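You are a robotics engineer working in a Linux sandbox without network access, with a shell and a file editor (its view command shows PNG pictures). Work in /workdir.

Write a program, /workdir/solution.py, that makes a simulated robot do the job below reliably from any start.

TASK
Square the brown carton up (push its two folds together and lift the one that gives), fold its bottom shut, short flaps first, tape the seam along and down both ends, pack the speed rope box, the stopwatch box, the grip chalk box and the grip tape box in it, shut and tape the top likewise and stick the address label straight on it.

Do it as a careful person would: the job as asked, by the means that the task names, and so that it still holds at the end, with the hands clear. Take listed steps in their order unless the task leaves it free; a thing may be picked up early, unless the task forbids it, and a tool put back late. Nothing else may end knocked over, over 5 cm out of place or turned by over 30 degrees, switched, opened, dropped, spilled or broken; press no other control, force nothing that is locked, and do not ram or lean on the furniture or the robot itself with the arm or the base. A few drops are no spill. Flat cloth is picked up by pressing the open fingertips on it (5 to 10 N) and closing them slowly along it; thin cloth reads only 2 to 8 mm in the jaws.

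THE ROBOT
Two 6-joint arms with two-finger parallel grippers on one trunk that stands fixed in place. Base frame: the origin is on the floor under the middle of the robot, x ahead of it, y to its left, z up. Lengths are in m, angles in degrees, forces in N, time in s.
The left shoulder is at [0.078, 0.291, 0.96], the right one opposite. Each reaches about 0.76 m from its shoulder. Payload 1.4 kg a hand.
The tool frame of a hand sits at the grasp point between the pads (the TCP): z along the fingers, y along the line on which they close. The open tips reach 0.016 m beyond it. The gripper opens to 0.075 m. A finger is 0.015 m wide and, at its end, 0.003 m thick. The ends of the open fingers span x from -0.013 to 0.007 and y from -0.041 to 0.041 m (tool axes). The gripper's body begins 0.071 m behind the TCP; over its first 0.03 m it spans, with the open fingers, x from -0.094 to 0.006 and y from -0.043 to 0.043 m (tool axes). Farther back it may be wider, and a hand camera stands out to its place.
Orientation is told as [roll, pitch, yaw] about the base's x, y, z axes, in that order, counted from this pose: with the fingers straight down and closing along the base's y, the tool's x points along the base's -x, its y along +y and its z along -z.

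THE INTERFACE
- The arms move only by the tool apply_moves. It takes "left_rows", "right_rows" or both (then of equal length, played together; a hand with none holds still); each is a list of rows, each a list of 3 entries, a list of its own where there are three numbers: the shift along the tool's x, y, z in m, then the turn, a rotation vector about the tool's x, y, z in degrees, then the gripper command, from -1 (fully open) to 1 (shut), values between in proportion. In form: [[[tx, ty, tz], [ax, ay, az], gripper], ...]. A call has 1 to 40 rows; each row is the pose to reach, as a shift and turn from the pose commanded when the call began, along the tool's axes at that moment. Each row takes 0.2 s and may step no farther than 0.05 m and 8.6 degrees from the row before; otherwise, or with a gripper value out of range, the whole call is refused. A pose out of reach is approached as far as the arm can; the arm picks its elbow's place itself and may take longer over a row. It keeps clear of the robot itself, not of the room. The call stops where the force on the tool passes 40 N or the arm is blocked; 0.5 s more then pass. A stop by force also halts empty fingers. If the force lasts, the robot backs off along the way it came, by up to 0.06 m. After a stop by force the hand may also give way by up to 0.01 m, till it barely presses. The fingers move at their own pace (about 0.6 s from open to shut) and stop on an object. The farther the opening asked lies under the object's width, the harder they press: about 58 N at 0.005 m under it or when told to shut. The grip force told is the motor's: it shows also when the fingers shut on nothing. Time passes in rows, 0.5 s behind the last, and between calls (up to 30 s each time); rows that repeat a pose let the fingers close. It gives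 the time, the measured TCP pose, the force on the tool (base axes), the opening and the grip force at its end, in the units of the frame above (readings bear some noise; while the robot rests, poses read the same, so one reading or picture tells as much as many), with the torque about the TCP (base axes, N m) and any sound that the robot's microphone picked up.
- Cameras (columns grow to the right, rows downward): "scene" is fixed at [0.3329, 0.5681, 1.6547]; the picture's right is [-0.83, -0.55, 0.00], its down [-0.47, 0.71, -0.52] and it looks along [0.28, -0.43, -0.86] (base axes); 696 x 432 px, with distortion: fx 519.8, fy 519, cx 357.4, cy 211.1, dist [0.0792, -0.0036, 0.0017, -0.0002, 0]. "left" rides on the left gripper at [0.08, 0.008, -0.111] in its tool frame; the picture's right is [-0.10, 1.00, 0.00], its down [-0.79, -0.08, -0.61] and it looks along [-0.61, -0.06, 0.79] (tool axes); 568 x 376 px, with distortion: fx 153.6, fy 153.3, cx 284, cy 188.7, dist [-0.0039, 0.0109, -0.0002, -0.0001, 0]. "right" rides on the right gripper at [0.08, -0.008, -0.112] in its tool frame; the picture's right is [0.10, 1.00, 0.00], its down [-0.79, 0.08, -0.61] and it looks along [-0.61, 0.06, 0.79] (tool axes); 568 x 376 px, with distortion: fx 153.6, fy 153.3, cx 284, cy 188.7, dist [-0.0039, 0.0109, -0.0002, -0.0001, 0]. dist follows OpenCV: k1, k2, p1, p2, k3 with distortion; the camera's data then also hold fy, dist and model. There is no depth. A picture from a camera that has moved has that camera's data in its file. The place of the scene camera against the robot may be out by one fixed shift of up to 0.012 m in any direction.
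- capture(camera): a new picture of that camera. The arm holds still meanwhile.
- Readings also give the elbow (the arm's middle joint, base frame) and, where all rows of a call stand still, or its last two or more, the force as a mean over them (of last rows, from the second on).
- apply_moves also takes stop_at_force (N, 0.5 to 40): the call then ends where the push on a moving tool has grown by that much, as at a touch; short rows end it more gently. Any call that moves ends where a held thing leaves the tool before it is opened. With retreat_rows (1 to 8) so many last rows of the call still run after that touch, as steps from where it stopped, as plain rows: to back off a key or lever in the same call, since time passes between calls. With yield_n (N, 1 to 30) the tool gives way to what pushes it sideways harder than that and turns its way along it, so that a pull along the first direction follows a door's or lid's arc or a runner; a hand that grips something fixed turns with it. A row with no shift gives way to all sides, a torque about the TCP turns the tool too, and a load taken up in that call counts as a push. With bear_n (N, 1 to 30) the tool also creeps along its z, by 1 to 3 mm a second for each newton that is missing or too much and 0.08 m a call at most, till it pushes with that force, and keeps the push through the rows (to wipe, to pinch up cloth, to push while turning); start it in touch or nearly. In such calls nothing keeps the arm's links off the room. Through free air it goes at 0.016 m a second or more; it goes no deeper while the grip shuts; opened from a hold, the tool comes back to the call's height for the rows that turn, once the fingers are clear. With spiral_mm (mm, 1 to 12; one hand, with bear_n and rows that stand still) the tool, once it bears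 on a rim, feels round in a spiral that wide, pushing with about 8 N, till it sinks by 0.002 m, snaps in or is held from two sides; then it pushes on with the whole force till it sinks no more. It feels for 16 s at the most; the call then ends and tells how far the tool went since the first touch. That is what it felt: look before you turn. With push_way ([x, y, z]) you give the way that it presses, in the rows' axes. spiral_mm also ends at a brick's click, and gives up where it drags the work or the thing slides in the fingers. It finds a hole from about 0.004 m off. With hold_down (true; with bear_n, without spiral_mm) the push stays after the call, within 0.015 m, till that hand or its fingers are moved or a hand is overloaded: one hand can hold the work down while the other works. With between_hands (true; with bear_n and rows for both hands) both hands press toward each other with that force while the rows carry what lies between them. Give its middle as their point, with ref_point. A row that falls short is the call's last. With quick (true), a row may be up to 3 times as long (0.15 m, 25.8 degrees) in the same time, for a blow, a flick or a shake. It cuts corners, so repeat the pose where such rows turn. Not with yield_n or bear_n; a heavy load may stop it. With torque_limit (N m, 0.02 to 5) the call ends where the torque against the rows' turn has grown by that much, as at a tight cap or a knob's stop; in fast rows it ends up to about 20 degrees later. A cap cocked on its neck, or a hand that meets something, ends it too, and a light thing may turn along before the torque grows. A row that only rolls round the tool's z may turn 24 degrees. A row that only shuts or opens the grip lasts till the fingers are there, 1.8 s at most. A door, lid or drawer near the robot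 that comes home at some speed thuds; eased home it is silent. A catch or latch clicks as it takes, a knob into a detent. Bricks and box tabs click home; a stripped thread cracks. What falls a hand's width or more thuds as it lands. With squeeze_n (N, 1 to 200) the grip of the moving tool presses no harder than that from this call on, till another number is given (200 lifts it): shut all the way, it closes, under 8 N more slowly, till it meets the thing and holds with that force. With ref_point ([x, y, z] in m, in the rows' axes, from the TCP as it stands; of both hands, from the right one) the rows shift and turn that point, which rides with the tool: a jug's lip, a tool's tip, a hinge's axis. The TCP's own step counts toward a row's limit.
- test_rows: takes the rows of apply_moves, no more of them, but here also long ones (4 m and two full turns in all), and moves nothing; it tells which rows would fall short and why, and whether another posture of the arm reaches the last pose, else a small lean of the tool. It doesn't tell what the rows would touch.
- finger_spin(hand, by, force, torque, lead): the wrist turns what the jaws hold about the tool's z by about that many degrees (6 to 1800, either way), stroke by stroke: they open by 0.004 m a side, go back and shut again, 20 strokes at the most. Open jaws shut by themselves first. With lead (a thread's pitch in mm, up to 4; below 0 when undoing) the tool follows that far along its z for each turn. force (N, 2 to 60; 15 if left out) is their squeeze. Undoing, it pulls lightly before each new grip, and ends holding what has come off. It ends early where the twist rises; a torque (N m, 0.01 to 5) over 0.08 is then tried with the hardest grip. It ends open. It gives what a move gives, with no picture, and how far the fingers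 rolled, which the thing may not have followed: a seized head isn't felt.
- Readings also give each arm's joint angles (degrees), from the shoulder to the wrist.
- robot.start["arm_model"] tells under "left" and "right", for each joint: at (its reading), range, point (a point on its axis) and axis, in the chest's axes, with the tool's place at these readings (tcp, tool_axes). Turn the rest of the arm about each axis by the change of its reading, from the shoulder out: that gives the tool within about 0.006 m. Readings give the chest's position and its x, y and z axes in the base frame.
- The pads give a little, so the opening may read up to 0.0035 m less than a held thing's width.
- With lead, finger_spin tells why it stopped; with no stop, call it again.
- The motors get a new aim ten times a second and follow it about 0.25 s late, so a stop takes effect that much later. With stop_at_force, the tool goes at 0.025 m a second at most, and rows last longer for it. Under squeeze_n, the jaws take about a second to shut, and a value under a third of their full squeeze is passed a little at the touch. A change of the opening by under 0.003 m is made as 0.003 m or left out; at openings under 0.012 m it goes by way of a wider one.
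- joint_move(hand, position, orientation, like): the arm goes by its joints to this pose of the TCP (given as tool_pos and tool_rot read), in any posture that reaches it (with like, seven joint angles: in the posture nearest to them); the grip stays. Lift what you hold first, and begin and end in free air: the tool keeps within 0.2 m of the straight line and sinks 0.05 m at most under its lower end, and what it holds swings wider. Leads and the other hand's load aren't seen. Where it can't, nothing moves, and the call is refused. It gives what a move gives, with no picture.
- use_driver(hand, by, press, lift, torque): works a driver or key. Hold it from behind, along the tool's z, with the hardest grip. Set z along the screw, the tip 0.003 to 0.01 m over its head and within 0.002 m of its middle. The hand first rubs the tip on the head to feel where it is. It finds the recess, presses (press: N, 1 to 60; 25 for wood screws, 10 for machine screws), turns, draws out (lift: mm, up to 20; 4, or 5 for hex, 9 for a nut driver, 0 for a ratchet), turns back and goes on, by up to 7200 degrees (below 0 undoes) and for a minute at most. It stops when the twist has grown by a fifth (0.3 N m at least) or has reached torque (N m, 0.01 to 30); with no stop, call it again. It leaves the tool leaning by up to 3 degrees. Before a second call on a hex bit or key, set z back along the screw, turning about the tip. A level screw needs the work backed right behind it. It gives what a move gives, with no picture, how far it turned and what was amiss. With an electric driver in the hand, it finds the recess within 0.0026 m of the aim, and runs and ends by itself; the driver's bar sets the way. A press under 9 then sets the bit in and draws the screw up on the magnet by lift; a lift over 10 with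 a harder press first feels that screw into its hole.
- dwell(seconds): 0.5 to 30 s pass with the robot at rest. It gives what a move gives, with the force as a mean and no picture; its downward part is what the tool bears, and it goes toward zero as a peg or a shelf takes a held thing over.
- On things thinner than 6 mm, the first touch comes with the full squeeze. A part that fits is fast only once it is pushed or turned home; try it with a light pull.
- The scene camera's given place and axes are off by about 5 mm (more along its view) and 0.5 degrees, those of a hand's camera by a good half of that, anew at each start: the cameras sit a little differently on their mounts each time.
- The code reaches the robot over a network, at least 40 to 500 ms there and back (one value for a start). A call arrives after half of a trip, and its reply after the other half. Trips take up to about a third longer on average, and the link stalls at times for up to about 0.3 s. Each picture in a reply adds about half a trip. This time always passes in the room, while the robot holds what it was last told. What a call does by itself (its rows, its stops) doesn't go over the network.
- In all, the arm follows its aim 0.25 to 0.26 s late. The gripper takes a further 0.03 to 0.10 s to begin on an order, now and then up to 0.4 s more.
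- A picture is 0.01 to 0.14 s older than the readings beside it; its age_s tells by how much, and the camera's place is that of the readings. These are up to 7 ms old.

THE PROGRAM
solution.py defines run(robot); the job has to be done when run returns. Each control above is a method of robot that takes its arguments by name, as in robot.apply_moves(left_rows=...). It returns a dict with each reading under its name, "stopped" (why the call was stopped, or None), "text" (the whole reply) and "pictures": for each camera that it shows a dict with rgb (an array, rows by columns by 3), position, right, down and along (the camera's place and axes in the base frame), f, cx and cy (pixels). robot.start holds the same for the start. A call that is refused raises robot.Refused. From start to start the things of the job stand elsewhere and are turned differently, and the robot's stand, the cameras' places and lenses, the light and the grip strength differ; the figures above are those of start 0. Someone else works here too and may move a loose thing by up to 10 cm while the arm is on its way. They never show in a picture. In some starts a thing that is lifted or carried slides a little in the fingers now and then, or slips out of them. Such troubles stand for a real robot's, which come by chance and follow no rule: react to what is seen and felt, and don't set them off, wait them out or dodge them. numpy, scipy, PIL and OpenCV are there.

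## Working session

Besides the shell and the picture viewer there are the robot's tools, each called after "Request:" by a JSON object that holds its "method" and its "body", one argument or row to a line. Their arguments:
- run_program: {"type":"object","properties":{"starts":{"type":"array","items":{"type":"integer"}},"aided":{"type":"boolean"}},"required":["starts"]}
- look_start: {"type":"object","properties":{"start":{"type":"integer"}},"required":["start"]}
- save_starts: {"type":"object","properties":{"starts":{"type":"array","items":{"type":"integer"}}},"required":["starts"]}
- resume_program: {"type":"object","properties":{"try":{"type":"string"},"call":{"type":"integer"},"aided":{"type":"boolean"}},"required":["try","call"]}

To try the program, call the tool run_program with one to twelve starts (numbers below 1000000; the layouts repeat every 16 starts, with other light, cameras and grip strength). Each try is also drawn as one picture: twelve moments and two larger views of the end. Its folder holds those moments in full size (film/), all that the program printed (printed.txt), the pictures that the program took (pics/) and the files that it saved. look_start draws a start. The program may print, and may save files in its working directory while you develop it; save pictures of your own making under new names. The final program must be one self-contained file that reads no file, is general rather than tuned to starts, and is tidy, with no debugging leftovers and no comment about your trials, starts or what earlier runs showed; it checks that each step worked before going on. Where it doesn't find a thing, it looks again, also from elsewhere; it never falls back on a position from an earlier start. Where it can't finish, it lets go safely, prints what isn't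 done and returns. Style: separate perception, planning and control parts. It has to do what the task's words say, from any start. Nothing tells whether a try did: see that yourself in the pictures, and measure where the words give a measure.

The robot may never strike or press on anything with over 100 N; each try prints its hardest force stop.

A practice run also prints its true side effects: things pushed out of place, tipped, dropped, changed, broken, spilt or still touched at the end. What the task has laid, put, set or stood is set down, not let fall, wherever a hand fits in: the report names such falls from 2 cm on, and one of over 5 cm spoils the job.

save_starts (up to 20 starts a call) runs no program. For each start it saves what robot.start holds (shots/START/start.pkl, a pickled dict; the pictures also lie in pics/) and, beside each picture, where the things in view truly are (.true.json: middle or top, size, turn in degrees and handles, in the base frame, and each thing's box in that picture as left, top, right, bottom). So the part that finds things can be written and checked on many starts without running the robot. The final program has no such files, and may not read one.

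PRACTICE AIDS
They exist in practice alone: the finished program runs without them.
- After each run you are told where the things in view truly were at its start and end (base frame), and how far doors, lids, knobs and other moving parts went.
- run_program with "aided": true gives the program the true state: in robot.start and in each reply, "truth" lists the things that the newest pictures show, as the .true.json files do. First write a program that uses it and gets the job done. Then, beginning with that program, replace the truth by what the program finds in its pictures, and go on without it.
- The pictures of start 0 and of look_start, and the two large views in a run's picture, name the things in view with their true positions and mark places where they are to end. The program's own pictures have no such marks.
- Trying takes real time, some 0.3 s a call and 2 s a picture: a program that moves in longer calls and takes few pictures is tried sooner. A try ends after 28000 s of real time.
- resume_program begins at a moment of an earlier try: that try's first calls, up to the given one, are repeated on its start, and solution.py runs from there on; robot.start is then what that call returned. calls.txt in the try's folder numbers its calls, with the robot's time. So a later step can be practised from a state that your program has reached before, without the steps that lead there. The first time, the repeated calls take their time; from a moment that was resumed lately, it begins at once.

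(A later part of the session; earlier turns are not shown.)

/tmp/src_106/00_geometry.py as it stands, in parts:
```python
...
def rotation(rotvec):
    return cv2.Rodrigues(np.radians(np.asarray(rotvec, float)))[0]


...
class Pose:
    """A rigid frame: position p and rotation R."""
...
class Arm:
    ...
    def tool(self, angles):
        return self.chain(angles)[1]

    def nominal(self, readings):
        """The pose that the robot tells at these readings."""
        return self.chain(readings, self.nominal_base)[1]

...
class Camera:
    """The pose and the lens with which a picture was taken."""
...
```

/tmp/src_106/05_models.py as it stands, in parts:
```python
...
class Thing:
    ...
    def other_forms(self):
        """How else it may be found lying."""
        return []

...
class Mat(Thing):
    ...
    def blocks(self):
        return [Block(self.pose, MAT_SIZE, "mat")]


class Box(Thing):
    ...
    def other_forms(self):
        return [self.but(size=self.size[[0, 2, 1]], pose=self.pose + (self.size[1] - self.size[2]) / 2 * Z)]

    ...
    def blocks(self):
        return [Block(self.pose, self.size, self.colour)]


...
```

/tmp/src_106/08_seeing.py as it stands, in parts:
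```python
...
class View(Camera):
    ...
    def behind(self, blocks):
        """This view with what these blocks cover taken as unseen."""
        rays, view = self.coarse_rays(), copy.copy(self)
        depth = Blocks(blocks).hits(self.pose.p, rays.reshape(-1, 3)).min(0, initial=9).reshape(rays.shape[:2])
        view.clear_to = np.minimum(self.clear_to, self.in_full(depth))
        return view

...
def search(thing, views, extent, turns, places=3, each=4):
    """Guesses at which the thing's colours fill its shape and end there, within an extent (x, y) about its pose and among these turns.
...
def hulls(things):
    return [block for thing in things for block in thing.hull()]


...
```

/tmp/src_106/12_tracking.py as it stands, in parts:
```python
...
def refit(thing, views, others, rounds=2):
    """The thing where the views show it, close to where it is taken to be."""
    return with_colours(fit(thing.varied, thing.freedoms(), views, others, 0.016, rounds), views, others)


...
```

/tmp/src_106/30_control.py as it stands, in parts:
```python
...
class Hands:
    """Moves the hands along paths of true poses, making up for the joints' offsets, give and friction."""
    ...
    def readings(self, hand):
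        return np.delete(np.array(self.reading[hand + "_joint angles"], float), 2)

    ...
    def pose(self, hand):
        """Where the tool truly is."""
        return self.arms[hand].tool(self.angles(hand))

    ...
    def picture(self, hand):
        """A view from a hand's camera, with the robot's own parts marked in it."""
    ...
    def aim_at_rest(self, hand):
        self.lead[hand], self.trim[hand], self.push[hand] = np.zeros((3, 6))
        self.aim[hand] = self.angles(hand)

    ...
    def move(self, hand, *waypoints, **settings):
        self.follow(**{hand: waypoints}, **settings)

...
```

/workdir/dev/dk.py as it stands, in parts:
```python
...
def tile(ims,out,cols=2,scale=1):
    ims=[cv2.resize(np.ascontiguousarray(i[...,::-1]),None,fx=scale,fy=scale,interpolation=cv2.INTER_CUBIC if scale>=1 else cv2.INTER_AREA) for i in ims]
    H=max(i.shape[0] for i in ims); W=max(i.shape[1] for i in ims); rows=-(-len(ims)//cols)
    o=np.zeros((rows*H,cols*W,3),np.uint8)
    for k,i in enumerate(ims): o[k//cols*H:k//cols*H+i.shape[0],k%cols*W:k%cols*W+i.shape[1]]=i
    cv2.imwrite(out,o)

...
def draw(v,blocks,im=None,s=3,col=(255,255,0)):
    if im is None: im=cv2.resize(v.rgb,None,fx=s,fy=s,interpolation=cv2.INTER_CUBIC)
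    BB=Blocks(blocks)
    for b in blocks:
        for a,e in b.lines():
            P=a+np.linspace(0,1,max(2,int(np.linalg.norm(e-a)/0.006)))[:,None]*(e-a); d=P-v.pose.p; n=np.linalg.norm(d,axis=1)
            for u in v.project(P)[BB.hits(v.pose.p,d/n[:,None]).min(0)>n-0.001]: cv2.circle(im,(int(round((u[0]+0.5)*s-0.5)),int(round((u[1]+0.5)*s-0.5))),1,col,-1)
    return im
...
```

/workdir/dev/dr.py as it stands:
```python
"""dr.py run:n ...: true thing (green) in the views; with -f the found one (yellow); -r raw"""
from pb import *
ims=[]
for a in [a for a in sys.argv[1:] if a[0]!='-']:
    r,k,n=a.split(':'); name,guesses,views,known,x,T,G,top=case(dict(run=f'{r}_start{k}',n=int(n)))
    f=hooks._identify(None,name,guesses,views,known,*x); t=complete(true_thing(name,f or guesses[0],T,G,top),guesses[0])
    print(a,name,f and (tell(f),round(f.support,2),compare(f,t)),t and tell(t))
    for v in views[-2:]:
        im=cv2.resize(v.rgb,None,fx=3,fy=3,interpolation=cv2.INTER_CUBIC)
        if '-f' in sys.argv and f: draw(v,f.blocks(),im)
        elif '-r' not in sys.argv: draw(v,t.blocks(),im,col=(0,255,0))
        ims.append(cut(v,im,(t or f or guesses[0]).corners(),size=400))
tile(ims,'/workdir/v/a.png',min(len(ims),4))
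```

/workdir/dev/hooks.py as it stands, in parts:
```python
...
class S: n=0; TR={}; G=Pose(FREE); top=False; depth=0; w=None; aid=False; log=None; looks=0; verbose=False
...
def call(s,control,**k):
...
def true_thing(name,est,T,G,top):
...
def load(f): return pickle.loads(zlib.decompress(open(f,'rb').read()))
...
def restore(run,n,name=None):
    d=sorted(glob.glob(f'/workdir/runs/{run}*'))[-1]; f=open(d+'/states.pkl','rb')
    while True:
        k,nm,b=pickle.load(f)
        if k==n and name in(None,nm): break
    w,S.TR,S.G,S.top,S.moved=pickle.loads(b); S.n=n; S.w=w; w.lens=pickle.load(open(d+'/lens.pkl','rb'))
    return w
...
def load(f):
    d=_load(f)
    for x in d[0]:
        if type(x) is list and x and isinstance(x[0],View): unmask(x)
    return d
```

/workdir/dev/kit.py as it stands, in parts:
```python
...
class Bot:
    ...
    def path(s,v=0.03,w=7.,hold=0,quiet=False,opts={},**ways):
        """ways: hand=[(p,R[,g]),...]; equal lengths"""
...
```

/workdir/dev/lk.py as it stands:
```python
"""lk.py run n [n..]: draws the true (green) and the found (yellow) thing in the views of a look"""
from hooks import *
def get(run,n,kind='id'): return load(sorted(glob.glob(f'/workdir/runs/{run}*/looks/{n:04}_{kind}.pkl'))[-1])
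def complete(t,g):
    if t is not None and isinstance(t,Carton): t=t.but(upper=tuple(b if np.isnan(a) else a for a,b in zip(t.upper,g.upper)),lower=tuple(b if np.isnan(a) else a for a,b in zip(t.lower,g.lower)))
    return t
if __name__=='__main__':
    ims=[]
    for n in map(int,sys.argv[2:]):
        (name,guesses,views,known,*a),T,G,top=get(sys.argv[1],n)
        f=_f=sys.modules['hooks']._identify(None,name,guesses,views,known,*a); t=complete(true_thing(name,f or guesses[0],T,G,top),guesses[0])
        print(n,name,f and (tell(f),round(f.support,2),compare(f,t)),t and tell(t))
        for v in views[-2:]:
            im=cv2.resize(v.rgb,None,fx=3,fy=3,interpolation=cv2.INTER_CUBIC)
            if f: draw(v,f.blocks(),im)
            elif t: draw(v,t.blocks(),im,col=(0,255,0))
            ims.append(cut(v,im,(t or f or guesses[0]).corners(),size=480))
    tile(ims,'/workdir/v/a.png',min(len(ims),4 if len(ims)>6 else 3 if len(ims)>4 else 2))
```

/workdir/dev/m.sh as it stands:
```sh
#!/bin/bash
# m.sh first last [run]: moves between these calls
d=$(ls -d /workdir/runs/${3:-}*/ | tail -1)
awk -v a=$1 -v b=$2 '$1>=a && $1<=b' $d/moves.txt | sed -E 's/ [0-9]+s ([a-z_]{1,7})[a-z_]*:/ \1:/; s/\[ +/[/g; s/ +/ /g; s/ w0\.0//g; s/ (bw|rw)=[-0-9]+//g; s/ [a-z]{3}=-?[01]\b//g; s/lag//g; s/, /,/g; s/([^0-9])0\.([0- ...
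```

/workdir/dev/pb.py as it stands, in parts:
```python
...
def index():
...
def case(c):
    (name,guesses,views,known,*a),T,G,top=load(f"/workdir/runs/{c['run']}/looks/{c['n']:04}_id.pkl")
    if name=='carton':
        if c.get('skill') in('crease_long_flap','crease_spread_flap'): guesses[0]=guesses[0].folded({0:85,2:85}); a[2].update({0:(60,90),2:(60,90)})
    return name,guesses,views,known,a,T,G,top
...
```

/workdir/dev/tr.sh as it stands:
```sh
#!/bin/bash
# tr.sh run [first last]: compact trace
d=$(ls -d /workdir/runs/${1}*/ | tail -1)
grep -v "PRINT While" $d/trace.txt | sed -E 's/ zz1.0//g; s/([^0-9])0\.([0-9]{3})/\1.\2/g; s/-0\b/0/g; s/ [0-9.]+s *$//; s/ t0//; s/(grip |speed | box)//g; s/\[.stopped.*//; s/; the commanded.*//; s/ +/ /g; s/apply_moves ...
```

```bash
cd /workdir/dev; export OMP_NUM_THREADS=1 OPENBLAS_NUM_THREADS=1; cat pb.py | head -40; python dr.py 106:30:386 106:30:389 -f; grep -l WRONGFORM ../runs/10[5-6]*/trace.txt; grep -h "TILT [0-9][0-9]" ../runs/10[1-6]*/trace.txt | head
```

```text
"""pb.py 'python condition on run,n,name,skill' [-v]: identify on the dumped looks, with statistics by skill"""
from hooks import *
from lk import complete
import hooks,multiprocessing as mp
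def index():
    out=[]
    for d in sorted(glob.glob('/workdir/runs/1*')):
        if not os.path.exists(d+'/trace.txt'): continue
        stack={}
        for l in open(d+'/trace.txt'):
            ind=len(l)-len(l.lstrip(' ')); m=re.match(r' *(\d+) \d+s (\w+)',l)
            if m: stack[ind]=m[2]
            m=re.match(r' *~(\d+) ([a-z ]+) \dv',l)
            if m and os.path.exists(f'{d}/looks/{int(m[1]):04}_id.pkl'): out.append(dict(run=os.path.basename(d),n=int(m[1]),name=m[2],skill=stack.get(ind-3,'?')))
    return out
def case(c):
    (name,guesses,views,known,*a),T,G,top=load(f"/workdir/runs/{c['run']}/looks/{c['n']:04}_id.pkl")
    if name=='carton':
        if c.get('skill') in('crease_long_flap','crease_spread_flap'): guesses[0]=guesses[0].folded({0:85,2:85}); a[2].update({0:(60,90),2:(60,90)})
    return name,guesses,views,known,a,T,G,top
def errors(f,t):
    d=(f.pose.p-t.pose.p)*1e3; e=dict(xy=np.hypot(*d[:2]),yaw=abs(rotvec(f.pose.R@t.pose.R.T)[2]),tilt=np.hypot(*rotvec(f.pose.R@t.pose.R.T)[:2]),sh=0,up=0)
    if isinstance(f,Carton): e.update(sh=abs(f.shear-t.shear),up=np.nanmax([0]+[abs(a-min(b,90)) for a,b in zip(f.upper,t.upper)]))
    return e
def one(c):
    name,guesses,views,known,a,T,G,top=case(c); t0=time.process_time()
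    f=hooks._identify(None,name,guesses,views,known,*a); t=true_thing(name,f or guesses[0],T,G,top)
    return dict(c,top=top,f=f and (f.support,f.score,f.filled),e=f and t and errors(f,t),text=compare(f,t) if f else 'NF',true=t and tell(t),time=time.process_time()-t0,nv=len(views))
def bad(r): return not r['f'] or r['e'] and (r['e']['xy']>7 or r['e']['yaw']>3 or r['e']['sh']>6 or r['e']['up']>14 or 'WRONG' in r['text'])
def report(R,v):
    for key in sorted({(r['name'][:6] if r['name'] not in Box.KINDS else 'box',r['top']*(r['name']=='carton'),r['skill']) for r in R}):
        S_=[r for r in R if (r['name'][:6] if r['name'] not in Box.KINDS else 'box',r['top']*(r['name']=='carton'),r['skill'])==key]; E=[r['e'] for r in S_ if r['e']]
        q=lambda k:'/'.join(f'{x:.0f}' for x in np.percentile([e[k] for e in E],(50,90,100))) if E else '-'
        print(key[0],'T'*key[1],key[2][:18],len(S_),'NF',sum(not r['f'] for r in S_),'bad',sum(bool(r['f'] and bad(r)) for r in S_),'xy',q('xy'),'yaw',q('yaw'),*(('sh',q('sh'),'up',q('up')) if key[0]=='carton' else ()),
              'sup',*[f'{x:.2f}'[1:] for x in np.percentile([r['f'][0] for r in S_ if r['f']] or [0],(0,50))],'fill',*[f'{x:.2f}'[1:] for x in np.percentile([r['f'][2] for r in S_ if r['f']] or [0],(0,50))])
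    print('time',round(np.mean([r['time'] for r in R]),2))
    if v:
        for r in R:
            if bad(r): print(r['run'].replace('_start',':'),r['n'],r['name'][-9:],r['skill'][:12],r['nv'],r['f'] and f"{r['f'][0]:.2f}",r['text'],r['true'] if not r['f'] else '')
for _a in sys.argv[1:]:
106:30:386 speed rope box ('(0.435,0.027,0.746) y0', np.float64(0.55), 'ERR 0,6,6 y0.5 t0 WRONGFORM') (0.435,0.021,0.740) y-0
106:30:389 speed rope box ('(0.426,0.023,0.746) y-0', np.float64(0.5), 'ERR -9,3,6 y-0.0 t0 WRONGFORM') (0.435,0.021,0.740) y-0
../runs/106_start30/trace.txt
../runs/106_start31/trace.txt
      ~453 grip tape box 1v (0.397,-0.208,0.746) y-89 sup0.35 ERR -2,22,-17 y2.4 t0 TILT 25 0.2s 
      ~465 grip tape box 1v (0.400,-0.213,0.763) y-87 sup0.34 ERR 1,17,0 y3.9 t0 TILT 25 0.2s 
      ~508 grip tape box 1v (0.427,-0.214,0.746) y-86 sup0.36 ERR 16,17,-17 y3.8 t0 TILT 25 0.2s 
      ~519 grip tape box 1v (0.415,-0.231,0.763) y-95 sup0.42 ERR 5,0,0 y-4.6 t0 TILT 25 0.2s 
      ~564 grip tape box 1v (0.406,-0.208,0.746) y-87 sup0.33 ERR -4,22,-17 y1.3 t0 TILT 24 0.2s 
      ~575 grip tape box 1v (0.405,-0.216,0.769) y-87 sup0.41 ERR -4,13,6 y1.4 t0 TILT 24 WRONGFORM 0.2s 
      ~594 grip tape box 1v (0.451,-0.138,0.746) y-76 sup0.31 ERR -2,92,-18 y16.1 t0 TILT 26 0.2s 
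      ~607 grip tape box 1v (0.455,-0.225,0.764) y-92 sup0.31 ERR 1,5,0 y-0.2 t0 TILT 26 0.2s 
      ~686 stopwatch box 1v (0.484,-0.189,0.743) y-75 sup0.34 ERR 5,47,-54 y12.4 t0 TILT 27 0.2s 
      ~699 stopwatch box 1v (0.479,-0.241,0.797) y-88 sup0.30 ERR -0,-4,0 y-0.7 t0 TILT 27 0.2s 
```

View /workdir/v/a.png

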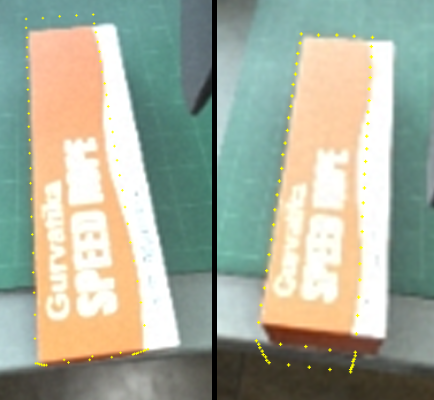

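```bash
cd /workdir/dev; export OMP_NUM_THREADS=1 OPENBLAS_NUM_THREADS=1; grep -n "WRONGFORM\|has been moved" ../runs/106_start31/trace.txt | grep -v PRINT | cut -c1-130 | head -30
cat > f9.py <<'E'
from pb import *
def best(form,views,known):
    others=hulls(known); masked=[v.behind(others) for v in views]; fits=[refit(form,views,others,1)]
    for place in search(form,masked,(0.12,0.12),np.arange(-30,31,6),places=2,each=2): fits+=[refit(t,views,others,1) for t in place]
    return refit(max(fits,key=by_score),views,others)
def one(c):
    name,guesses,views,known,a,T,G,top=case(c); t=true_thing(name,guesses[0],T,G,top)
    if t is None or t.tilt>5: return None
    g=guesses[0].but(size=t.size,pose=Pose((*guesses[0].pose.p[:2],t.pose.p[2]),guesses[0].pose.R)); a,b=best(g,views,known),best(g.other_forms()[0],views,known)
    return c['run'],c['n'],name,len(views),a.score,b.score
if __name__=='__main__':
    C=[c for c in index() if c['name'] in Box.KINDS and c['run'][:3] in('105','106')]
    R=[r for r in mp.Pool(2).map(one,C) if r]
    for n in Box.KINDS:
        d=np.array([r[4]-r[5] for r in R if r[2]==n]); print(n,len(d),np.round(np.percentile(d,(0,2,10,50,90)),1),np.round(np.median([r[4] for r in R if r[2]==n])))
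E
time python f9.py
```

```text
123:     453 FAILED in ferry: the grip tape box has been moved
128:       ~464 grip tape box 1v (0.639,0.185,0.743) y22 sup0.44 ERR -29,-10,6 y1.9 t0 WRONGFORM 0.2s 
129:     464 FAILED in ferry: the grip tape box has been moved
135:     477 FAILED in ferry: the grip tape box has been moved
142:     491 FAILED in ferry: the grip tape box has been moved
149:      502 FAILED in drag_box: the grip tape box has been moved
150:     502 FAILED in ferry: the grip tape box has been moved
157:     513 FAILED in ferry: the grip tape box has been moved
164:     525 FAILED in ferry: the grip tape box has been moved
speed rope box 67 [-0.4  0.1  2.7  4.   7.7] 18.0
grip chalk box 64 [1.7 2.3 3.1 5.2 8.2] 12.0
grip tape box 70 [-5.4  0.3  2.9  4.8  9.2] 13.0
stopwatch box 55 [ 5.9  6.   7.9 10.3 12.3] 15.0
real	0m31.854s
user	0m57.781s
sys	0m1.988s
```

```bash
cd /workdir/dev; export OMP_NUM_THREADS=1 OPENBLAS_NUM_THREADS=1; ./tr.sh 106_start31 0 12 | grep "tape (\|chalk\|placard"; ./tr.sh 106_start31 445 560 | grep -v "carton 2v\|recover" | head -40;  python dr.py 106:31:453 106:31:464 106:31:477 106:31:491 -f
```

```text
 chalk (.536,.090,.738) y130 ERR 0,0,-2 y1.0 TILT 2
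 tape (.668,.196,.737) y21 ERR 0,1,0 y0.7
 placard (.782,-.005,.720) y0 
 ~449 judge_inside 
 rope (-.014,.050,-.025) y0 ERR 1,-2,0 y0.2 (-.015,.051,-.025) y0
 chalk (.037,-.023,-.025) y-89 ERR 0,-1,0 y0.5 (.037,-.022,-.025) y-90
 449 1106s take_box tape
 449 1106s hand_over tape
 449 1106s shift_box tape 8
 449 1106s ferry tape (.387,.008,.739) y0
 ~451 tape 1v NOT FOUND 0.1s true (.667,.196,.737) y20
 ~453 tape 1v (.734,.178,.737) y21 sup0.47 ERR 67,-18,0 y0.5
 453 FAILED in ferry: the tape has been moved
 462 1130s ferry tape (.387,.008,.739) y0
 ~464 tape 1v (.639,.185,.743) y22 sup0.44 ERR -29,-10,6 y1.9 WRONGFORM
 464 FAILED in ferry: the tape has been moved
 475 1158s ferry tape (.387,.006,.745) y0
 ~477 tape 1v (.667,.197,.737) y21 sup0.63 ERR 0,2,0 y1.0
 477 FAILED in ferry: the tape has been moved
 487 1185s ferry tape (.387,.008,.739) y0
 ~489 tape 1v NOT FOUND 0.2s true (.667,.196,.737) y20
 ~491 tape 1v (.763,.168,.737) y18 sup0.51 ERR 96,-28,0 y-2.3
 491 FAILED in ferry: the tape has been moved
 500 1212s ferry tape (.387,.007,.739) y0
 500 1212s drag_box tape (.387,.007,.739) y0
 ~502 tape 1v (.670,.198,.737) y21 sup0.65 ERR 3,3,0 y0.8
 502 FAILED in drag_box: the tape has been moved
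 502 FAILED in ferry: the tape has been moved
 509 1236s ferry tape (.387,.007,.739) y0
 ~511 tape 1v NOT FOUND 0.2s true (.667,.196,.737) y20
 ~513 tape 1v (.760,.169,.737) y18 sup0.51 ERR 93,-26,0 y-1.8
 513 FAILED in ferry: the tape has been moved
 521 1260s ferry tape (.387,.007,.739) y0
 ~523 tape 1v NOT FOUND 0.2s true (.667,.196,.737) y20
 ~525 tape 1v (.665,.195,.737) y20 sup0.62 ERR -2,0,0 y0.1
 525 FAILED in ferry: the tape has been moved
 533 1284s ferry tape (.387,.007,.739) y0
 ~535 tape 1v (.668,.197,.737) y21 sup0.69 ERR 1,1,0 y0.9
 ~546 tape 1v (.389,.006,.739) y0 sup0.62 ERR 0,1,0 y0.2
 ~549 tape 1v (.391,.004,.739) y0 sup0.67 ERR 1,-1,0 y0.4
 553 1334s put_in
 ~557 cargo tape moved [0. 0. -1.] [ 0. 0. 0.] sup0.55 ERR(tool) [0. 3. 1.] tilt 0 mine 0
106:31:453 grip tape box ('(0.734,0.178,0.737) y21', np.float64(0.47), 'ERR 67,-18,0 y0.5 t0') (0.667,0.196,0.737) y20
106:31:464 grip tape box ('(0.639,0.185,0.743) y22', np.float64(0.44), 'ERR -29,-10,6 y1.9 t0 WRONGFORM') (0.667,0.196,0.737) y20
106:31:477 grip tape box ('(0.667,0.197,0.737) y21', np.float64(0.63), 'ERR -0,2,0 y1.0 t0') (0.667,0.196,0.737) y20
106:31:491 grip tape box ('(0.763,0.168,0.737) y18', np.float64(0.51), 'ERR 96,-28,0 y-2.3 t0') (0.667,0.196,0.737) y20
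```

View /workdir/v/a.png

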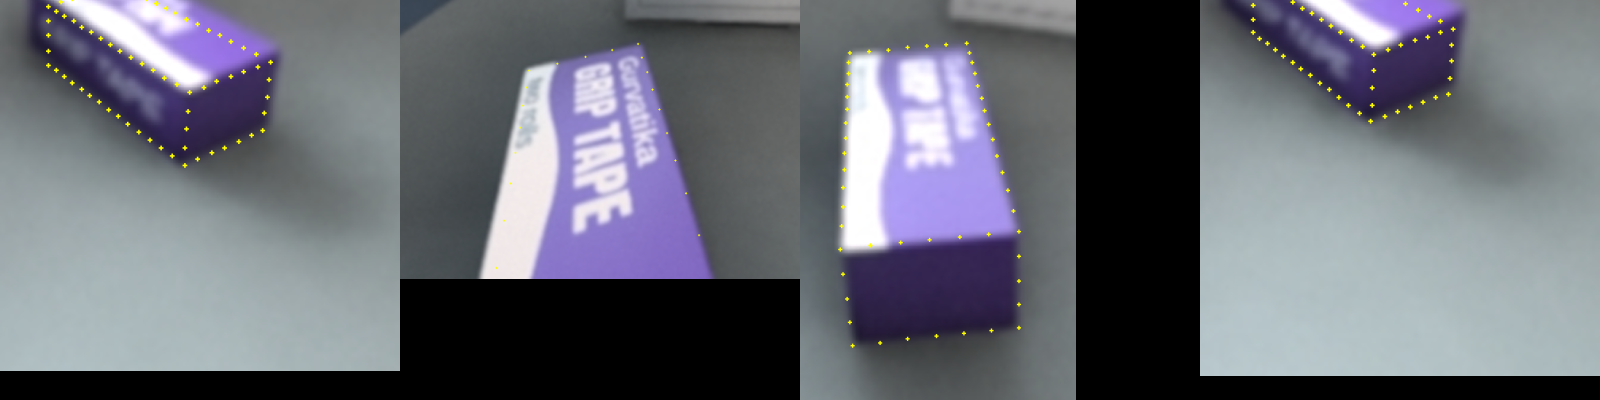

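```bash
cd /workdir/dev; export OMP_NUM_THREADS=1 OPENBLAS_NUM_THREADS=1; ./m.sh 449 466 106_start31 | cut -c1-70; cat > f9.py <<'E'
from pb import *
ims=[]
for n in (451,453,464,523):
    name,guesses,views,known,x,T,G,top=case(dict(run='106_start31',n=n)); t=true_thing(name,guesses[0],T,G,top)
    for v in views:
        print(n,v.name,np.round(v.angles),np.round(v.pose.p,3)); ims.append(draw(v,t.blocks()+hulls([k for k in known if isinstance(k,(Carton,Placard))]),s=1,col=(0,255,0))[::-1,::-1])
tile(ims,'/workdir/v/a.png',2)
E
python f9.py
```

```text
450 ferry:169 l [5 -4 12] F[3 0 -4] w67.2 | [.421,-.297,.772] y-178 t9
452 ferry:169 l [5 -3 3] F[-3 0 4] w67.2 | [.421,-.297,.772] y-178 t90
454 shift_b:179 r [-3 2 0] F[0 0 0] w59.8 | [.421,-.297,.772] y-178 t9
455 shift_b:179 r [-3 2 0] F[0 0 0] w71.7 | [.421,-.297,.772] y-178 t9
456 shift_b:179 l [1 -3 -1] F[-3 0 3] w67.2 | [.421,-.297,.772] y-178 
457 shift_b:179 l [1 -3 -1] F[-3 0 3] w74.9 | [.421,-.297,.772] y-178 
458 shift_b:179 l [3 -2 4] F[0 0 1] w74.9 | [.421,-.297,.772] y-178 t9
459 shift_b:179 l [-1 2 5] F[-1 1 1] w74.9 | [.421,-.297,.772] y-178 t
461 shift_b:179 r [-3 -2 5] F[0 0 2] w71.7 | [.421,-.297,.772] y-178 t
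463 ferry:169 l [6 -3 8] F[1 0 0] w74.9 | [.421,-.297,.772] y-178 t90 
465 shift_b:179 r [-2 -3 5] F[0 0 2] w71.7 | [.421,-.297,.772] y-178 t
466 shift_b:179 r [-2 -2 6] F[0 0 2] w74.9 | [.421,-.297,.772] y-178 t
451 left [ 14.  75.  23.  56. 113.  27.] [0.53  0.156 0.873]
453 left [ 0. 34. 88. 25. 95. -2.] [0.438 0.314 0.926]
464 left [ 15.  78.  25.  35. 113.  15.] [0.579 0.16  0.839]
523 left [ 12.  75.  34.  19. 105.  32.] [0.614 0.136 0.837]
```

View /workdir/v/a.png

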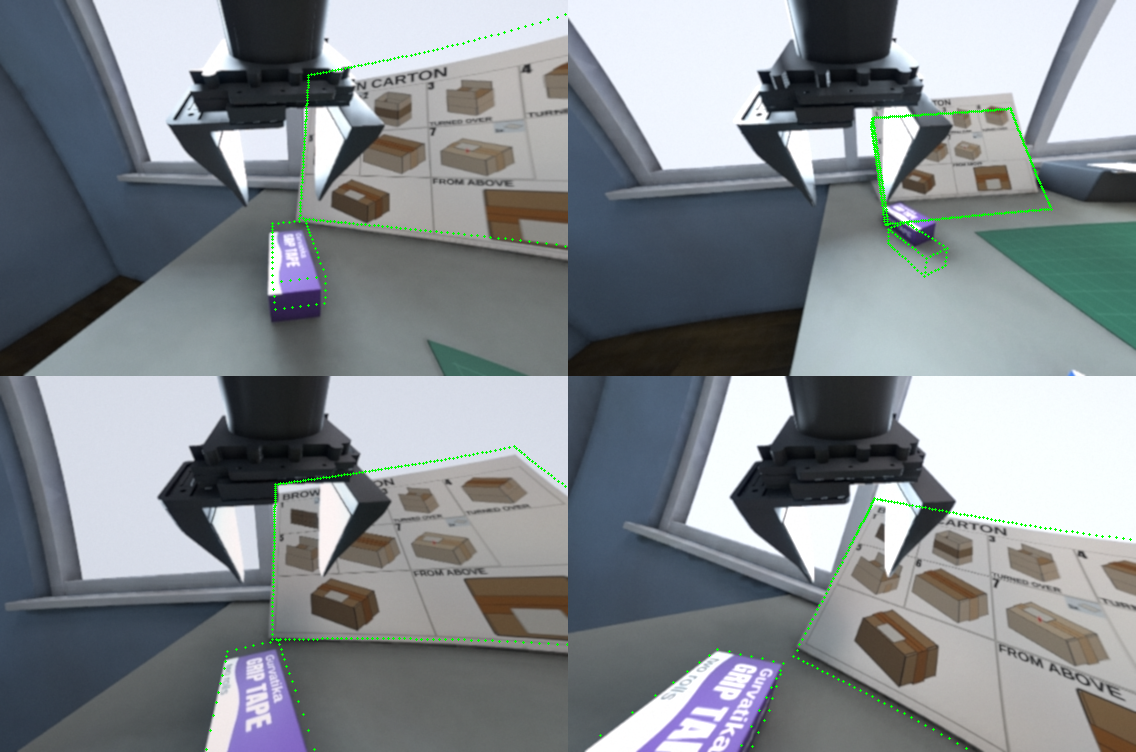

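```bash
cd /workdir/runs/106_start31; ls | head -20; ls pics | wc -l; grep -n "" calls.txt | sed -n 448,456p | cut -c1-200; python - <<'E'
import json,glob,sys
sys.path.insert(0,'/workdir/dev')
from pb import *
for n in (451,453,464,477,491,523,525):
    name,guesses,views,known,x,T,G,top=case(dict(run='106_start31',n=n)); v=views[0]; a=Arm('left'); P=a.nominal(v.angles)@S.mounts['left']
    best=min(((np.linalg.norm(np.array(j['position'])-P.p),f,j) for f in glob.glob('pics/*left.json') for j in [json.load(open(f))]),key=lambda r:r[0])
    print(n,round(best[0],4),best[1],{k:v for k,v in best[2].items() if k in('age_s','clock','time')})
print(best[2])
E
```

```text
calls.txt
film
film.png
lens.pkl
looks
moves.txt
pics
printed.txt
solution.py
states.pkl
trace.txt
362
448:448 1106.2 s apply_moves
449:449 1106.3 s capture
450:450 1111.1 s apply_moves
451:451 1111.2 s capture
452:452 1114.1 s apply_moves
453:453 1114.2 s capture
454:454 1115.8 s apply_moves
455:455 1117.8 s apply_moves
456:456 1119.1 s apply_moves
451 0.0039 pics/563_left.json {'age_s': 0.038}
453 0.0058 pics/503_left.json {'age_s': 0.049}
464 0.0087 pics/514_left.json {'age_s': 0.047}
477 0.0061 pics/528_left.json {'age_s': 0.051}
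491 0.0031 pics/503_left.json {'age_s': 0.049}
523 0.0098 pics/575_left.json {'age_s': 0.038}
525 0.0056 pics/577_left.json {'age_s': 0.05}
{'position': [0.4263, 0.2136, 0.9354], 'right': [0.334, 0.9314, 0.1447], 'down': [0.2778, -0.2439, 0.9292], 'along': [0.9007, -0.2701, -0.3402], 'f': 153.6, 'cx': 284.0, 'cy': 188.7, 'fy': 153.3, 'dist': [-0.0039, 0.0109, -0.0002, -0.0001, 0], 'model': 'radial', 'age_s': 0.05}
```

```bash
cd /workdir/runs/106_start31; python - <<'E'
import json,glob,sys
sys.path.insert(0,'/workdir/dev')
from pb import *
L=[(f,json.load(open(f))) for f in sorted(glob.glob('pics/*left.json'))]
w=restore('106_start31',449,'take_box'); arm=w.hands.arms['left']; print(arm.offsets)
for n in (451,453,464,477,491,523,525):
    name,guesses,views,known,x,T,G,top=case(dict(run='106_start31',n=n)); v=views[0]
    f,j=min(L,key=lambda fj:abs(cv2.imread(fj[0].replace('json','png'))[::9,::9,::-1].astype(int)-v.rgb[::9,::9]).mean() if abs(int(fj[0][5:8])-n-50)<15 else 999)
    C=Camera(j).pose; N=arm.nominal(v.angles)@arm.nominal_mount
    print(n,f,j['age_s'],np.round(C.gap(N),3),np.round(C.gap(v.pose),3),np.round(v.angles))
E
grep -n "^45[0-3] " moves.txt | cut -c1-100; sed -n 1,5p printed.txt | cut -c1-200
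```

```text
[-0.303  0.207 -0.396 -2.079 -4.637  2.426]
451 pics/501_left.json 0.046 [0.005 1.047] [0.006 5.497] [ 14.  75.  23.  56. 113.  27.]
453 pics/503_left.json 0.049 [0.004 1.059] [0.006 5.257] [ 0. 34. 88. 25. 95. -2.]
464 pics/514_left.json 0.047 [0.007 1.359] [0.007 5.3  ] [ 15.  78.  25.  35. 113.  15.]
477 pics/528_left.json 0.051 [0.004 0.996] [0.006 5.532] [ 16.  61.  46.  47. 115.  30.]
491 pics/542_left.json 0.053 [0.004 1.166] [0.006 5.196] [ 0. 33. 88. 24. 95. -2.]
523 pics/575_left.json 0.038 [0.007 1.375] [0.003 5.227] [ 12.  75.  34.  19. 105.  32.]
525 pics/577_left.json 0.05 [0.004 1.005] [0.006 5.076] [16. 34. 86. 28. 95. -2.]
351:450 1111s ferry:169 l lag[ 5 -4 12] F[ 3  0 -4] w67.2 | [0.421, -0.297, 0.772] y-178 t90 btf=-66
352:452 1114s ferry:169 l lag[ 5 -3  3] F[-3  0  4] w67.2 | [0.421, -0.297, 0.772] y-178 t90 btf=-66
While trying to move the grip tape box: the grip tape box has been moved
While trying to move the grip tape box: the grip tape box has been moved
While trying to move the grip tape box: the grip tape box has been moved
While trying to move the grip tape box: the grip tape box has been moved
While trying to move the grip tape box: the grip tape box has been moved
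```

```bash
cd /workdir/dev; export OMP_NUM_THREADS=1 OPENBLAS_NUM_THREADS=1; grep -c "NOT FOUND" ../runs/10[56]*/trace.txt | sed 's/.*start//; s/.trace.txt//' | tr '\n' ' '; cat > f9.py <<'E'
from pb import *
def one(c):
    name,guesses,views,known,a,T,G,top=case(c); t=true_thing(name,guesses[0],T,G,top); out=[]
    if t is None or name not in Box.KINDS and name!='carton' or name!='carton' and t.tilt>5: return out
    t=complete(t,guesses[0])
    for v in views:
        def turned(a,b):
            R=v.pose.R@rotation(vec(a,b,0))@v.pose.R.T; return t.but(pose=Pose(v.pose.p+R@(t.pose.p-v.pose.p),R@t.pose.R),ab=(a,b))
        F=[]
        for a0 in (0,-3,3,-6,6,-9,9):
            f=fit(lambda a,b: turned(a+a0,b),(2,2),[v],hulls(known),0.016,2); F.append(f)
            if a0==0 and f.support>0.45 and np.hypot(*f.ab)<1.2: break
        f=max(F,key=lambda f:f.score-f.chance); out.append((c['run'],c['n'],c['skill'],v.name,np.round(f.ab,1),round(f.support,2),round(F[0].support,2),np.round(v.angles).astype(int)))
    return out
if __name__=='__main__':
    C=[c for c in index() if c['run'][:3] in('106',)]
    R=sum(mp.Pool(2).map(one,C),[]); print(len(R),np.percentile([np.hypot(*r[4]) for r in R],(50,90,97)))
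    for r in R:
        if np.hypot(*r[4])>2.2 and r[5]>0.42: print(*r)
E
time python f9.py | head -50
```

```text
16:0 17:6 18:0 19:3 21:0 22:0 23:0 26:4 20:2 24:0 25:0 27:0 28:3 29:1 30:2 31:5 976 [0.4   0.781 1.331]
106_start24 517 ferry left [-3.8 -0.5] 0.66 0.67 [ 2 66 36 70 90 13]
106_start24 772 recover left [-2.3 -0.6] 0.44 0.41 [ 7 66 39 68 30  2]
106_start24 817 recover left [2.7 0.2] 0.47 0.43 [-14  35  85  50  60   0]
106_start28 97 break_open left [-2.2  0.6] 0.49 0.49 [18 81 27 64 41  2]
106_start31 451 ferry left [3.1 1.4] 0.6 0.59 [ 14  75  23  56 113  27]
106_start31 453 ferry left [-8.2  2. ] 0.56 0.1 [ 0 34 88 25 95 -2]
106_start31 464 ferry left [2.5 0.6] 0.55 0.55 [ 15  78  25  35 113  15]
106_start31 489 ferry left [5.5 2. ] 0.52 0.2 [ 14  77  22  57 113  28]
106_start31 511 ferry left [2.9 1.2] 0.6 0.6 [ 14  77  21  58 113  27]
real	0m51.035s
user	1m32.894s
sys	0m1.309s
```

```bash
cd /workdir; cat > solution.py <<'E'
import sys; sys.path.insert(0,'/workdir/dev')
from hooks import *
def run(robot):
    w=restore('106_start31',449,'take_box'); H=Hands(robot); H.arms=w.hands.arms
    for h in HANDS: H.aim_at_rest(h)
    arm=H.arms['left']
    def mv(q,**k): H.move('left',arm.tool(vec(*q)),curved=True,speed=0.2,spin=40,rest=2)
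    def pics(tag):
        P=[]
        for k in range(5):
            v=H.picture('left'); g=np.float32(cv2.cvtColor(v.rgb,cv2.COLOR_RGB2GRAY))[20:150,180:400]; P.append((g,np.round(H.readings('left'),1),H.reading['clock']))
            if k>=2: H.call('dwell',seconds=1)
        for g,q,t in P: print(tag,round(t,2),q,np.round(cv2.phaseCorrelate(P[-1][0],g)[0],1))
    mv((0,35,85,25,90,0)); pics('a')
    mv(vec(14,75,23,56,113,27)+arm.offsets); pics('b')
    mv((0,35,85,25,90,0)); pics('c')
E
```

```text
(no output)
```

Request:
{"method": "run_program", "body": {
  "starts": [31],
  "aided": true
}}

```text
start 31: the program ran to its end; ended at 25 s after 27 calls; force stops 0; side effects: none; picture: runs/107_start31/film.png
truly, at the start (base frame, m): brown carton middle [0.488, -0.127, 0.724], turned -91.0 degrees; speed rope box middle [0.412, 0.294, 0.738], turned 156.0 degrees; brown carton inside top [0.446, -0.126, 0.8], turned -91.0 degrees; stopwatch box middle [0.414, 0.172, 0.734], turned 153.0 degrees; grip chalk box middle [0.531, 0.101, 0.74], turned -50.0 degrees; grip tape box middle [0.661, 0.208, 0.737], turned -159.0 degrees; address label middle [0.706, -0.279, 0.795], turned -99.0 degrees; brown carton back bottom flap middle [0.398, -0.275, 0.733], turned to 0.0 degrees (shut 90.0, open 0.0); brown carton front bottom flap middle [0.401, -0.125, 0.724], turned to 0.0 degrees (shut 90.0, open 0.0); brown carton back wall middle [0.484, -0.277, 0.733], turned to 178.0 degrees (shut 90.0, open 0.0); brown carton left bottom flap middle [0.406, -0.1, 0.73], turned to 0.0 degrees (shut 90.0, open 0.0); brown carton left wall middle [0.488, -0.102, 0.73], turned to 2.0 degrees (shut 90.0, open 0.0); brown carton back top flap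 middle [0.571, -0.279, 0.733], turned to 0.0 degrees (shut 90.0, open 0.0); brown carton front top flap middle [0.574, -0.129, 0.724], turned to 0.0 degrees (shut 90.0, open 0.0); brown carton left top flap middle [0.571, -0.104, 0.73], turned to 0.0 degrees (shut 90.0, open 0.0); red tape gun middle [0.501, -0.509, 0.749], turned 22.0 degrees
truly, at the end (base frame, m): brown carton middle [0.488, -0.127, 0.724], turned -91.0 degrees; speed rope box middle [0.412, 0.294, 0.738], turned 156.0 degrees; stopwatch box middle [0.414, 0.172, 0.734], turned 153.0 degrees; grip chalk box middle [0.531, 0.101, 0.74], turned -50.0 degrees; grip tape box middle [0.661, 0.208, 0.737], turned -159.0 degrees; address label middle [0.706, -0.279, 0.795], turned -99.0 degrees; brown carton back bottom flap middle [0.398, -0.275, 0.733], turned to 0.0 degrees (shut 90.0, open 0.0); brown carton front bottom flap middle [0.401, -0.125, 0.724], turned to 0.0 degrees (shut 90.0, open 0.0); brown carton back wall middle [0.484, -0.277, 0.733], turned to 178.0 degrees (shut 90.0, open 0.0); brown carton left bottom flap middle [0.406, -0.1, 0.73], turned to 0.0 degrees (shut 90.0, open 0.0); brown carton left wall middle [0.488, -0.102, 0.73], turned to 2.0 degrees (shut 90.0, open 0.0); brown carton back top flap middle [0.571, -0.279, 0.733], turned to 0.0 degrees (shut 90.0, open 0.0); brown carton front top flap middle [0.574, -0.129, 0.724], turned to 0.0 degrees (shut 90.0, open 0.0); brown carton left top flap middle [0.571, -0.104, 0.73], turned to 0.0 degrees (shut 90.0, open 0.0); red tape gun middle [0.501, -0.509, 0.749], turned 22.0 degrees; label feeder middle [0.746, -0.286, 0.757], turned -99.0 degrees
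truly, parts that move: brown carton back bottom flap turns from 90 (shut) to 0 (open) degrees: 0 at the start, 0 to 0 on the way, 0 at the end; brown carton front bottom flap turns from 90 (shut) to 0 (open) degrees: 0 at the start, 0 to 0 on the way, 0 at the end; brown carton back wall turns from 90 (shut) to 0 (open) degrees: 178 at the start, 178 to 178 on the way, 178 at the end; brown carton left bottom flap turns from 90 (shut) to 0 (open) degrees: 0 at the start, 0 to 0 on the way, 0 at the end; brown carton left wall turns from 90 (shut) to 0 (open) degrees: 2 at the start, 2 to 2 on the way, 2 at the end; brown carton back top flap turns from 90 (shut) to 0 (open) degrees: 0 at the start, 0 to 0 on the way, 0 at the end; brown carton front top flap turns from 90 (shut) to 0 (open) degrees: 0 at the start, 0 to 0 on the way, 0 at the end; brown carton left top flap turns from 90 (shut) to 0 (open) degrees: 0 at the start, 0 to 0 on the way, 0 at the end
a 3.2 [ 0.4 34.8 85.6 26.4 94.8 -2.5] [ 0.8 -0.2]
a 3.2 [ 0.4 34.8 85.6 26.4 94.8 -2.5] [ 0.8 -0.1]
a 3.2 [ 0.4 34.8 85.6 26.4 94.8 -2.5] [ 0.8 -0.1]
a 5.2 [ 0.3 34.8 85.6 26.3 94.8 -2.6] [0.7 0.2]
a 6.9 [ 0.3 34.8 85.6 26.3 94.8 -2.6] [0.5 0.5]
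b 11.2 [ 13.7  76.4  21.8  57.2 113.   26.7] [0.3 0. ]
b 11.2 [ 13.7  76.4  21.8  57.2 113.   26.7] [0.8 0.4]
b 11.2 [ 13.7  76.4  21.8  57.2 113.   26.7] [0.3 0.4]
b 13.2 [ 13.7  76.4  22.4  57.1 113.   26.8] [0.3 0.3]
b 14.9 [ 13.8  76.4  22.4  57.1 113.   26.8] [0.5 0.5]
c 19.4 [ 0.4 34.6 88.  25.5 94.4 -2.5] [0.3 1.1]
c 19.4 [ 0.4 34.6 88.  25.5 94.4 -2.5] [0.7 0.7]
c 19.4 [ 0.4 34.6 88.  25.5 94.4 -2.5] [0.6 0.6]
c 21.4 [ 0.4 34.6 87.5 25.5 94.4 -2.5] [0.7 0.9]
c 23.1 [ 0.4 34.5 87.4 25.5 94.4 -2.5] [0.5 0.5]
```

```bash
cd /workdir/runs; ls 107_start31/pics/*left.png | tr '\n' ' '; python - <<'E'
import sys,glob; sys.path.insert(0,'/workdir/dev')
from dk import *
F=sorted(glob.glob('107_start31/pics/*left.png'))
ims=[cv2.imread(f)[::-1,::-1,::-1] for f in (F[1],F[-1],'106_start31/pics/503_left.png',F[7],'106_start31/pics/501_left.png','106_start31/pics/577_left.png')]
tile(ims,'/workdir/v/a.png',3,0.8)
E
```

```text
107_start31/pics/000_left.png 107_start31/pics/002_left.png 107_start31/pics/003_left.png 107_start31/pics/004_left.png 107_start31/pics/007_left.png 107_start31/pics/009_left.png 107_start31/pics/013_left.png 107_start31/pics/014_left.png 107_start31/pics/015_left.png 107_start31/pics/017_left.png 107_start31/pics/019_left.png 107_start31/pics/023_left.png 107_start31/pics/024_left.png 107_start31/pics/025_left.png 107_start31/pics/027_left.png 107_start31/pics/030_left.png 
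```

View /workdir/v/a.png

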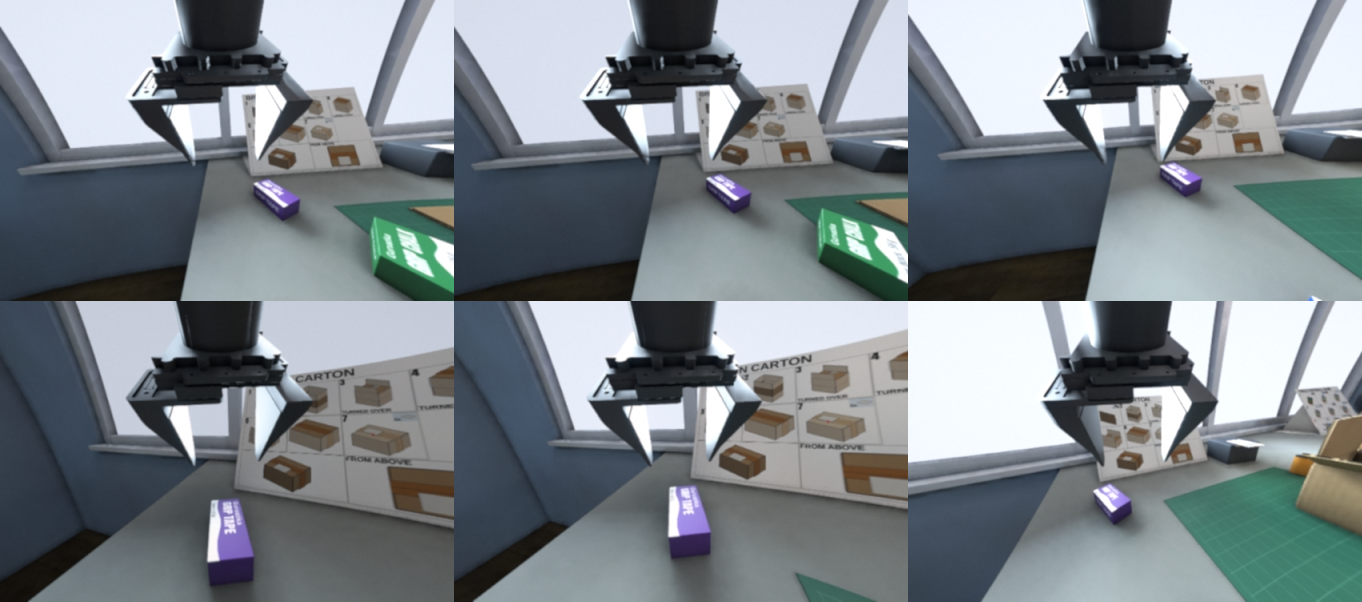

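```bash
cd /workdir/runs; python - <<'E'
import sys,glob; sys.path.insert(0,'/workdir/dev')
from dk import *
for f in sorted(glob.glob('107_start31/pics/*left.png'))[1:]:
    im=cv2.imread(f)[::-1,::-1].astype(int); m=(im[...,0]-im[...,1]>50)&(im[...,2]-im[...,1]>15); y,x=np.nonzero(m); j=json.load(open(f.replace('png','json')))
    print(f[-12:-9],round(x.mean(),1),round(y.mean(),1),j['position'],j['along'],j['age_s'])
E
```

```text
002 357.6 245.8 [0.4396, 0.3139, 0.9313] [0.9428, -0.0258, -0.3324] 0.04
003 358.8 246.1 [0.4396, 0.314, 0.9313] [0.9427, -0.0261, -0.3324] 0.023
004 359.0 246.3 [0.4396, 0.3141, 0.9313] [0.9427, -0.0262, -0.3325] 0.053
007 359.2 246.1 [0.4395, 0.3143, 0.9311] [0.9426, -0.0259, -0.333] 0.024
009 358.9 245.6 [0.4394, 0.3144, 0.9309] [0.9424, -0.0255, -0.3335] 0.038
013 290.8 312.1 [0.5249, 0.1609, 0.869] [0.885, 0.3125, -0.3452] 0.023
014 293.4 304.8 [0.5247, 0.1609, 0.8688] [0.8846, 0.3126, -0.346] 0.039
015 295.3 296.2 [0.5247, 0.1609, 0.8687] [0.8846, 0.3126, -0.3461] 0.046
017 310.4 247.6 [0.5235, 0.1609, 0.8671] [0.8824, 0.3126, -0.3517] 0.04
019 311.5 248.6 [0.5234, 0.1607, 0.867] [0.8825, 0.3124, -0.3518] 0.044
023 345.7 201.6 [0.4324, 0.313, 0.9234] [0.9351, -0.0305, -0.353] 0.039
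024 347.0 206.1 [0.4324, 0.313, 0.9234] [0.9351, -0.0305, -0.3529] 0.055
025 348.1 210.1 [0.4323, 0.313, 0.9234] [0.9351, -0.0305, -0.3531] 0.041
027 355.9 238.4 [0.4343, 0.3131, 0.9252] [0.9382, -0.0307, -0.3447] 0.022
030 356.1 238.8 [0.4345, 0.3133, 0.9255] [0.9386, -0.0304, -0.3436] 0.049
```

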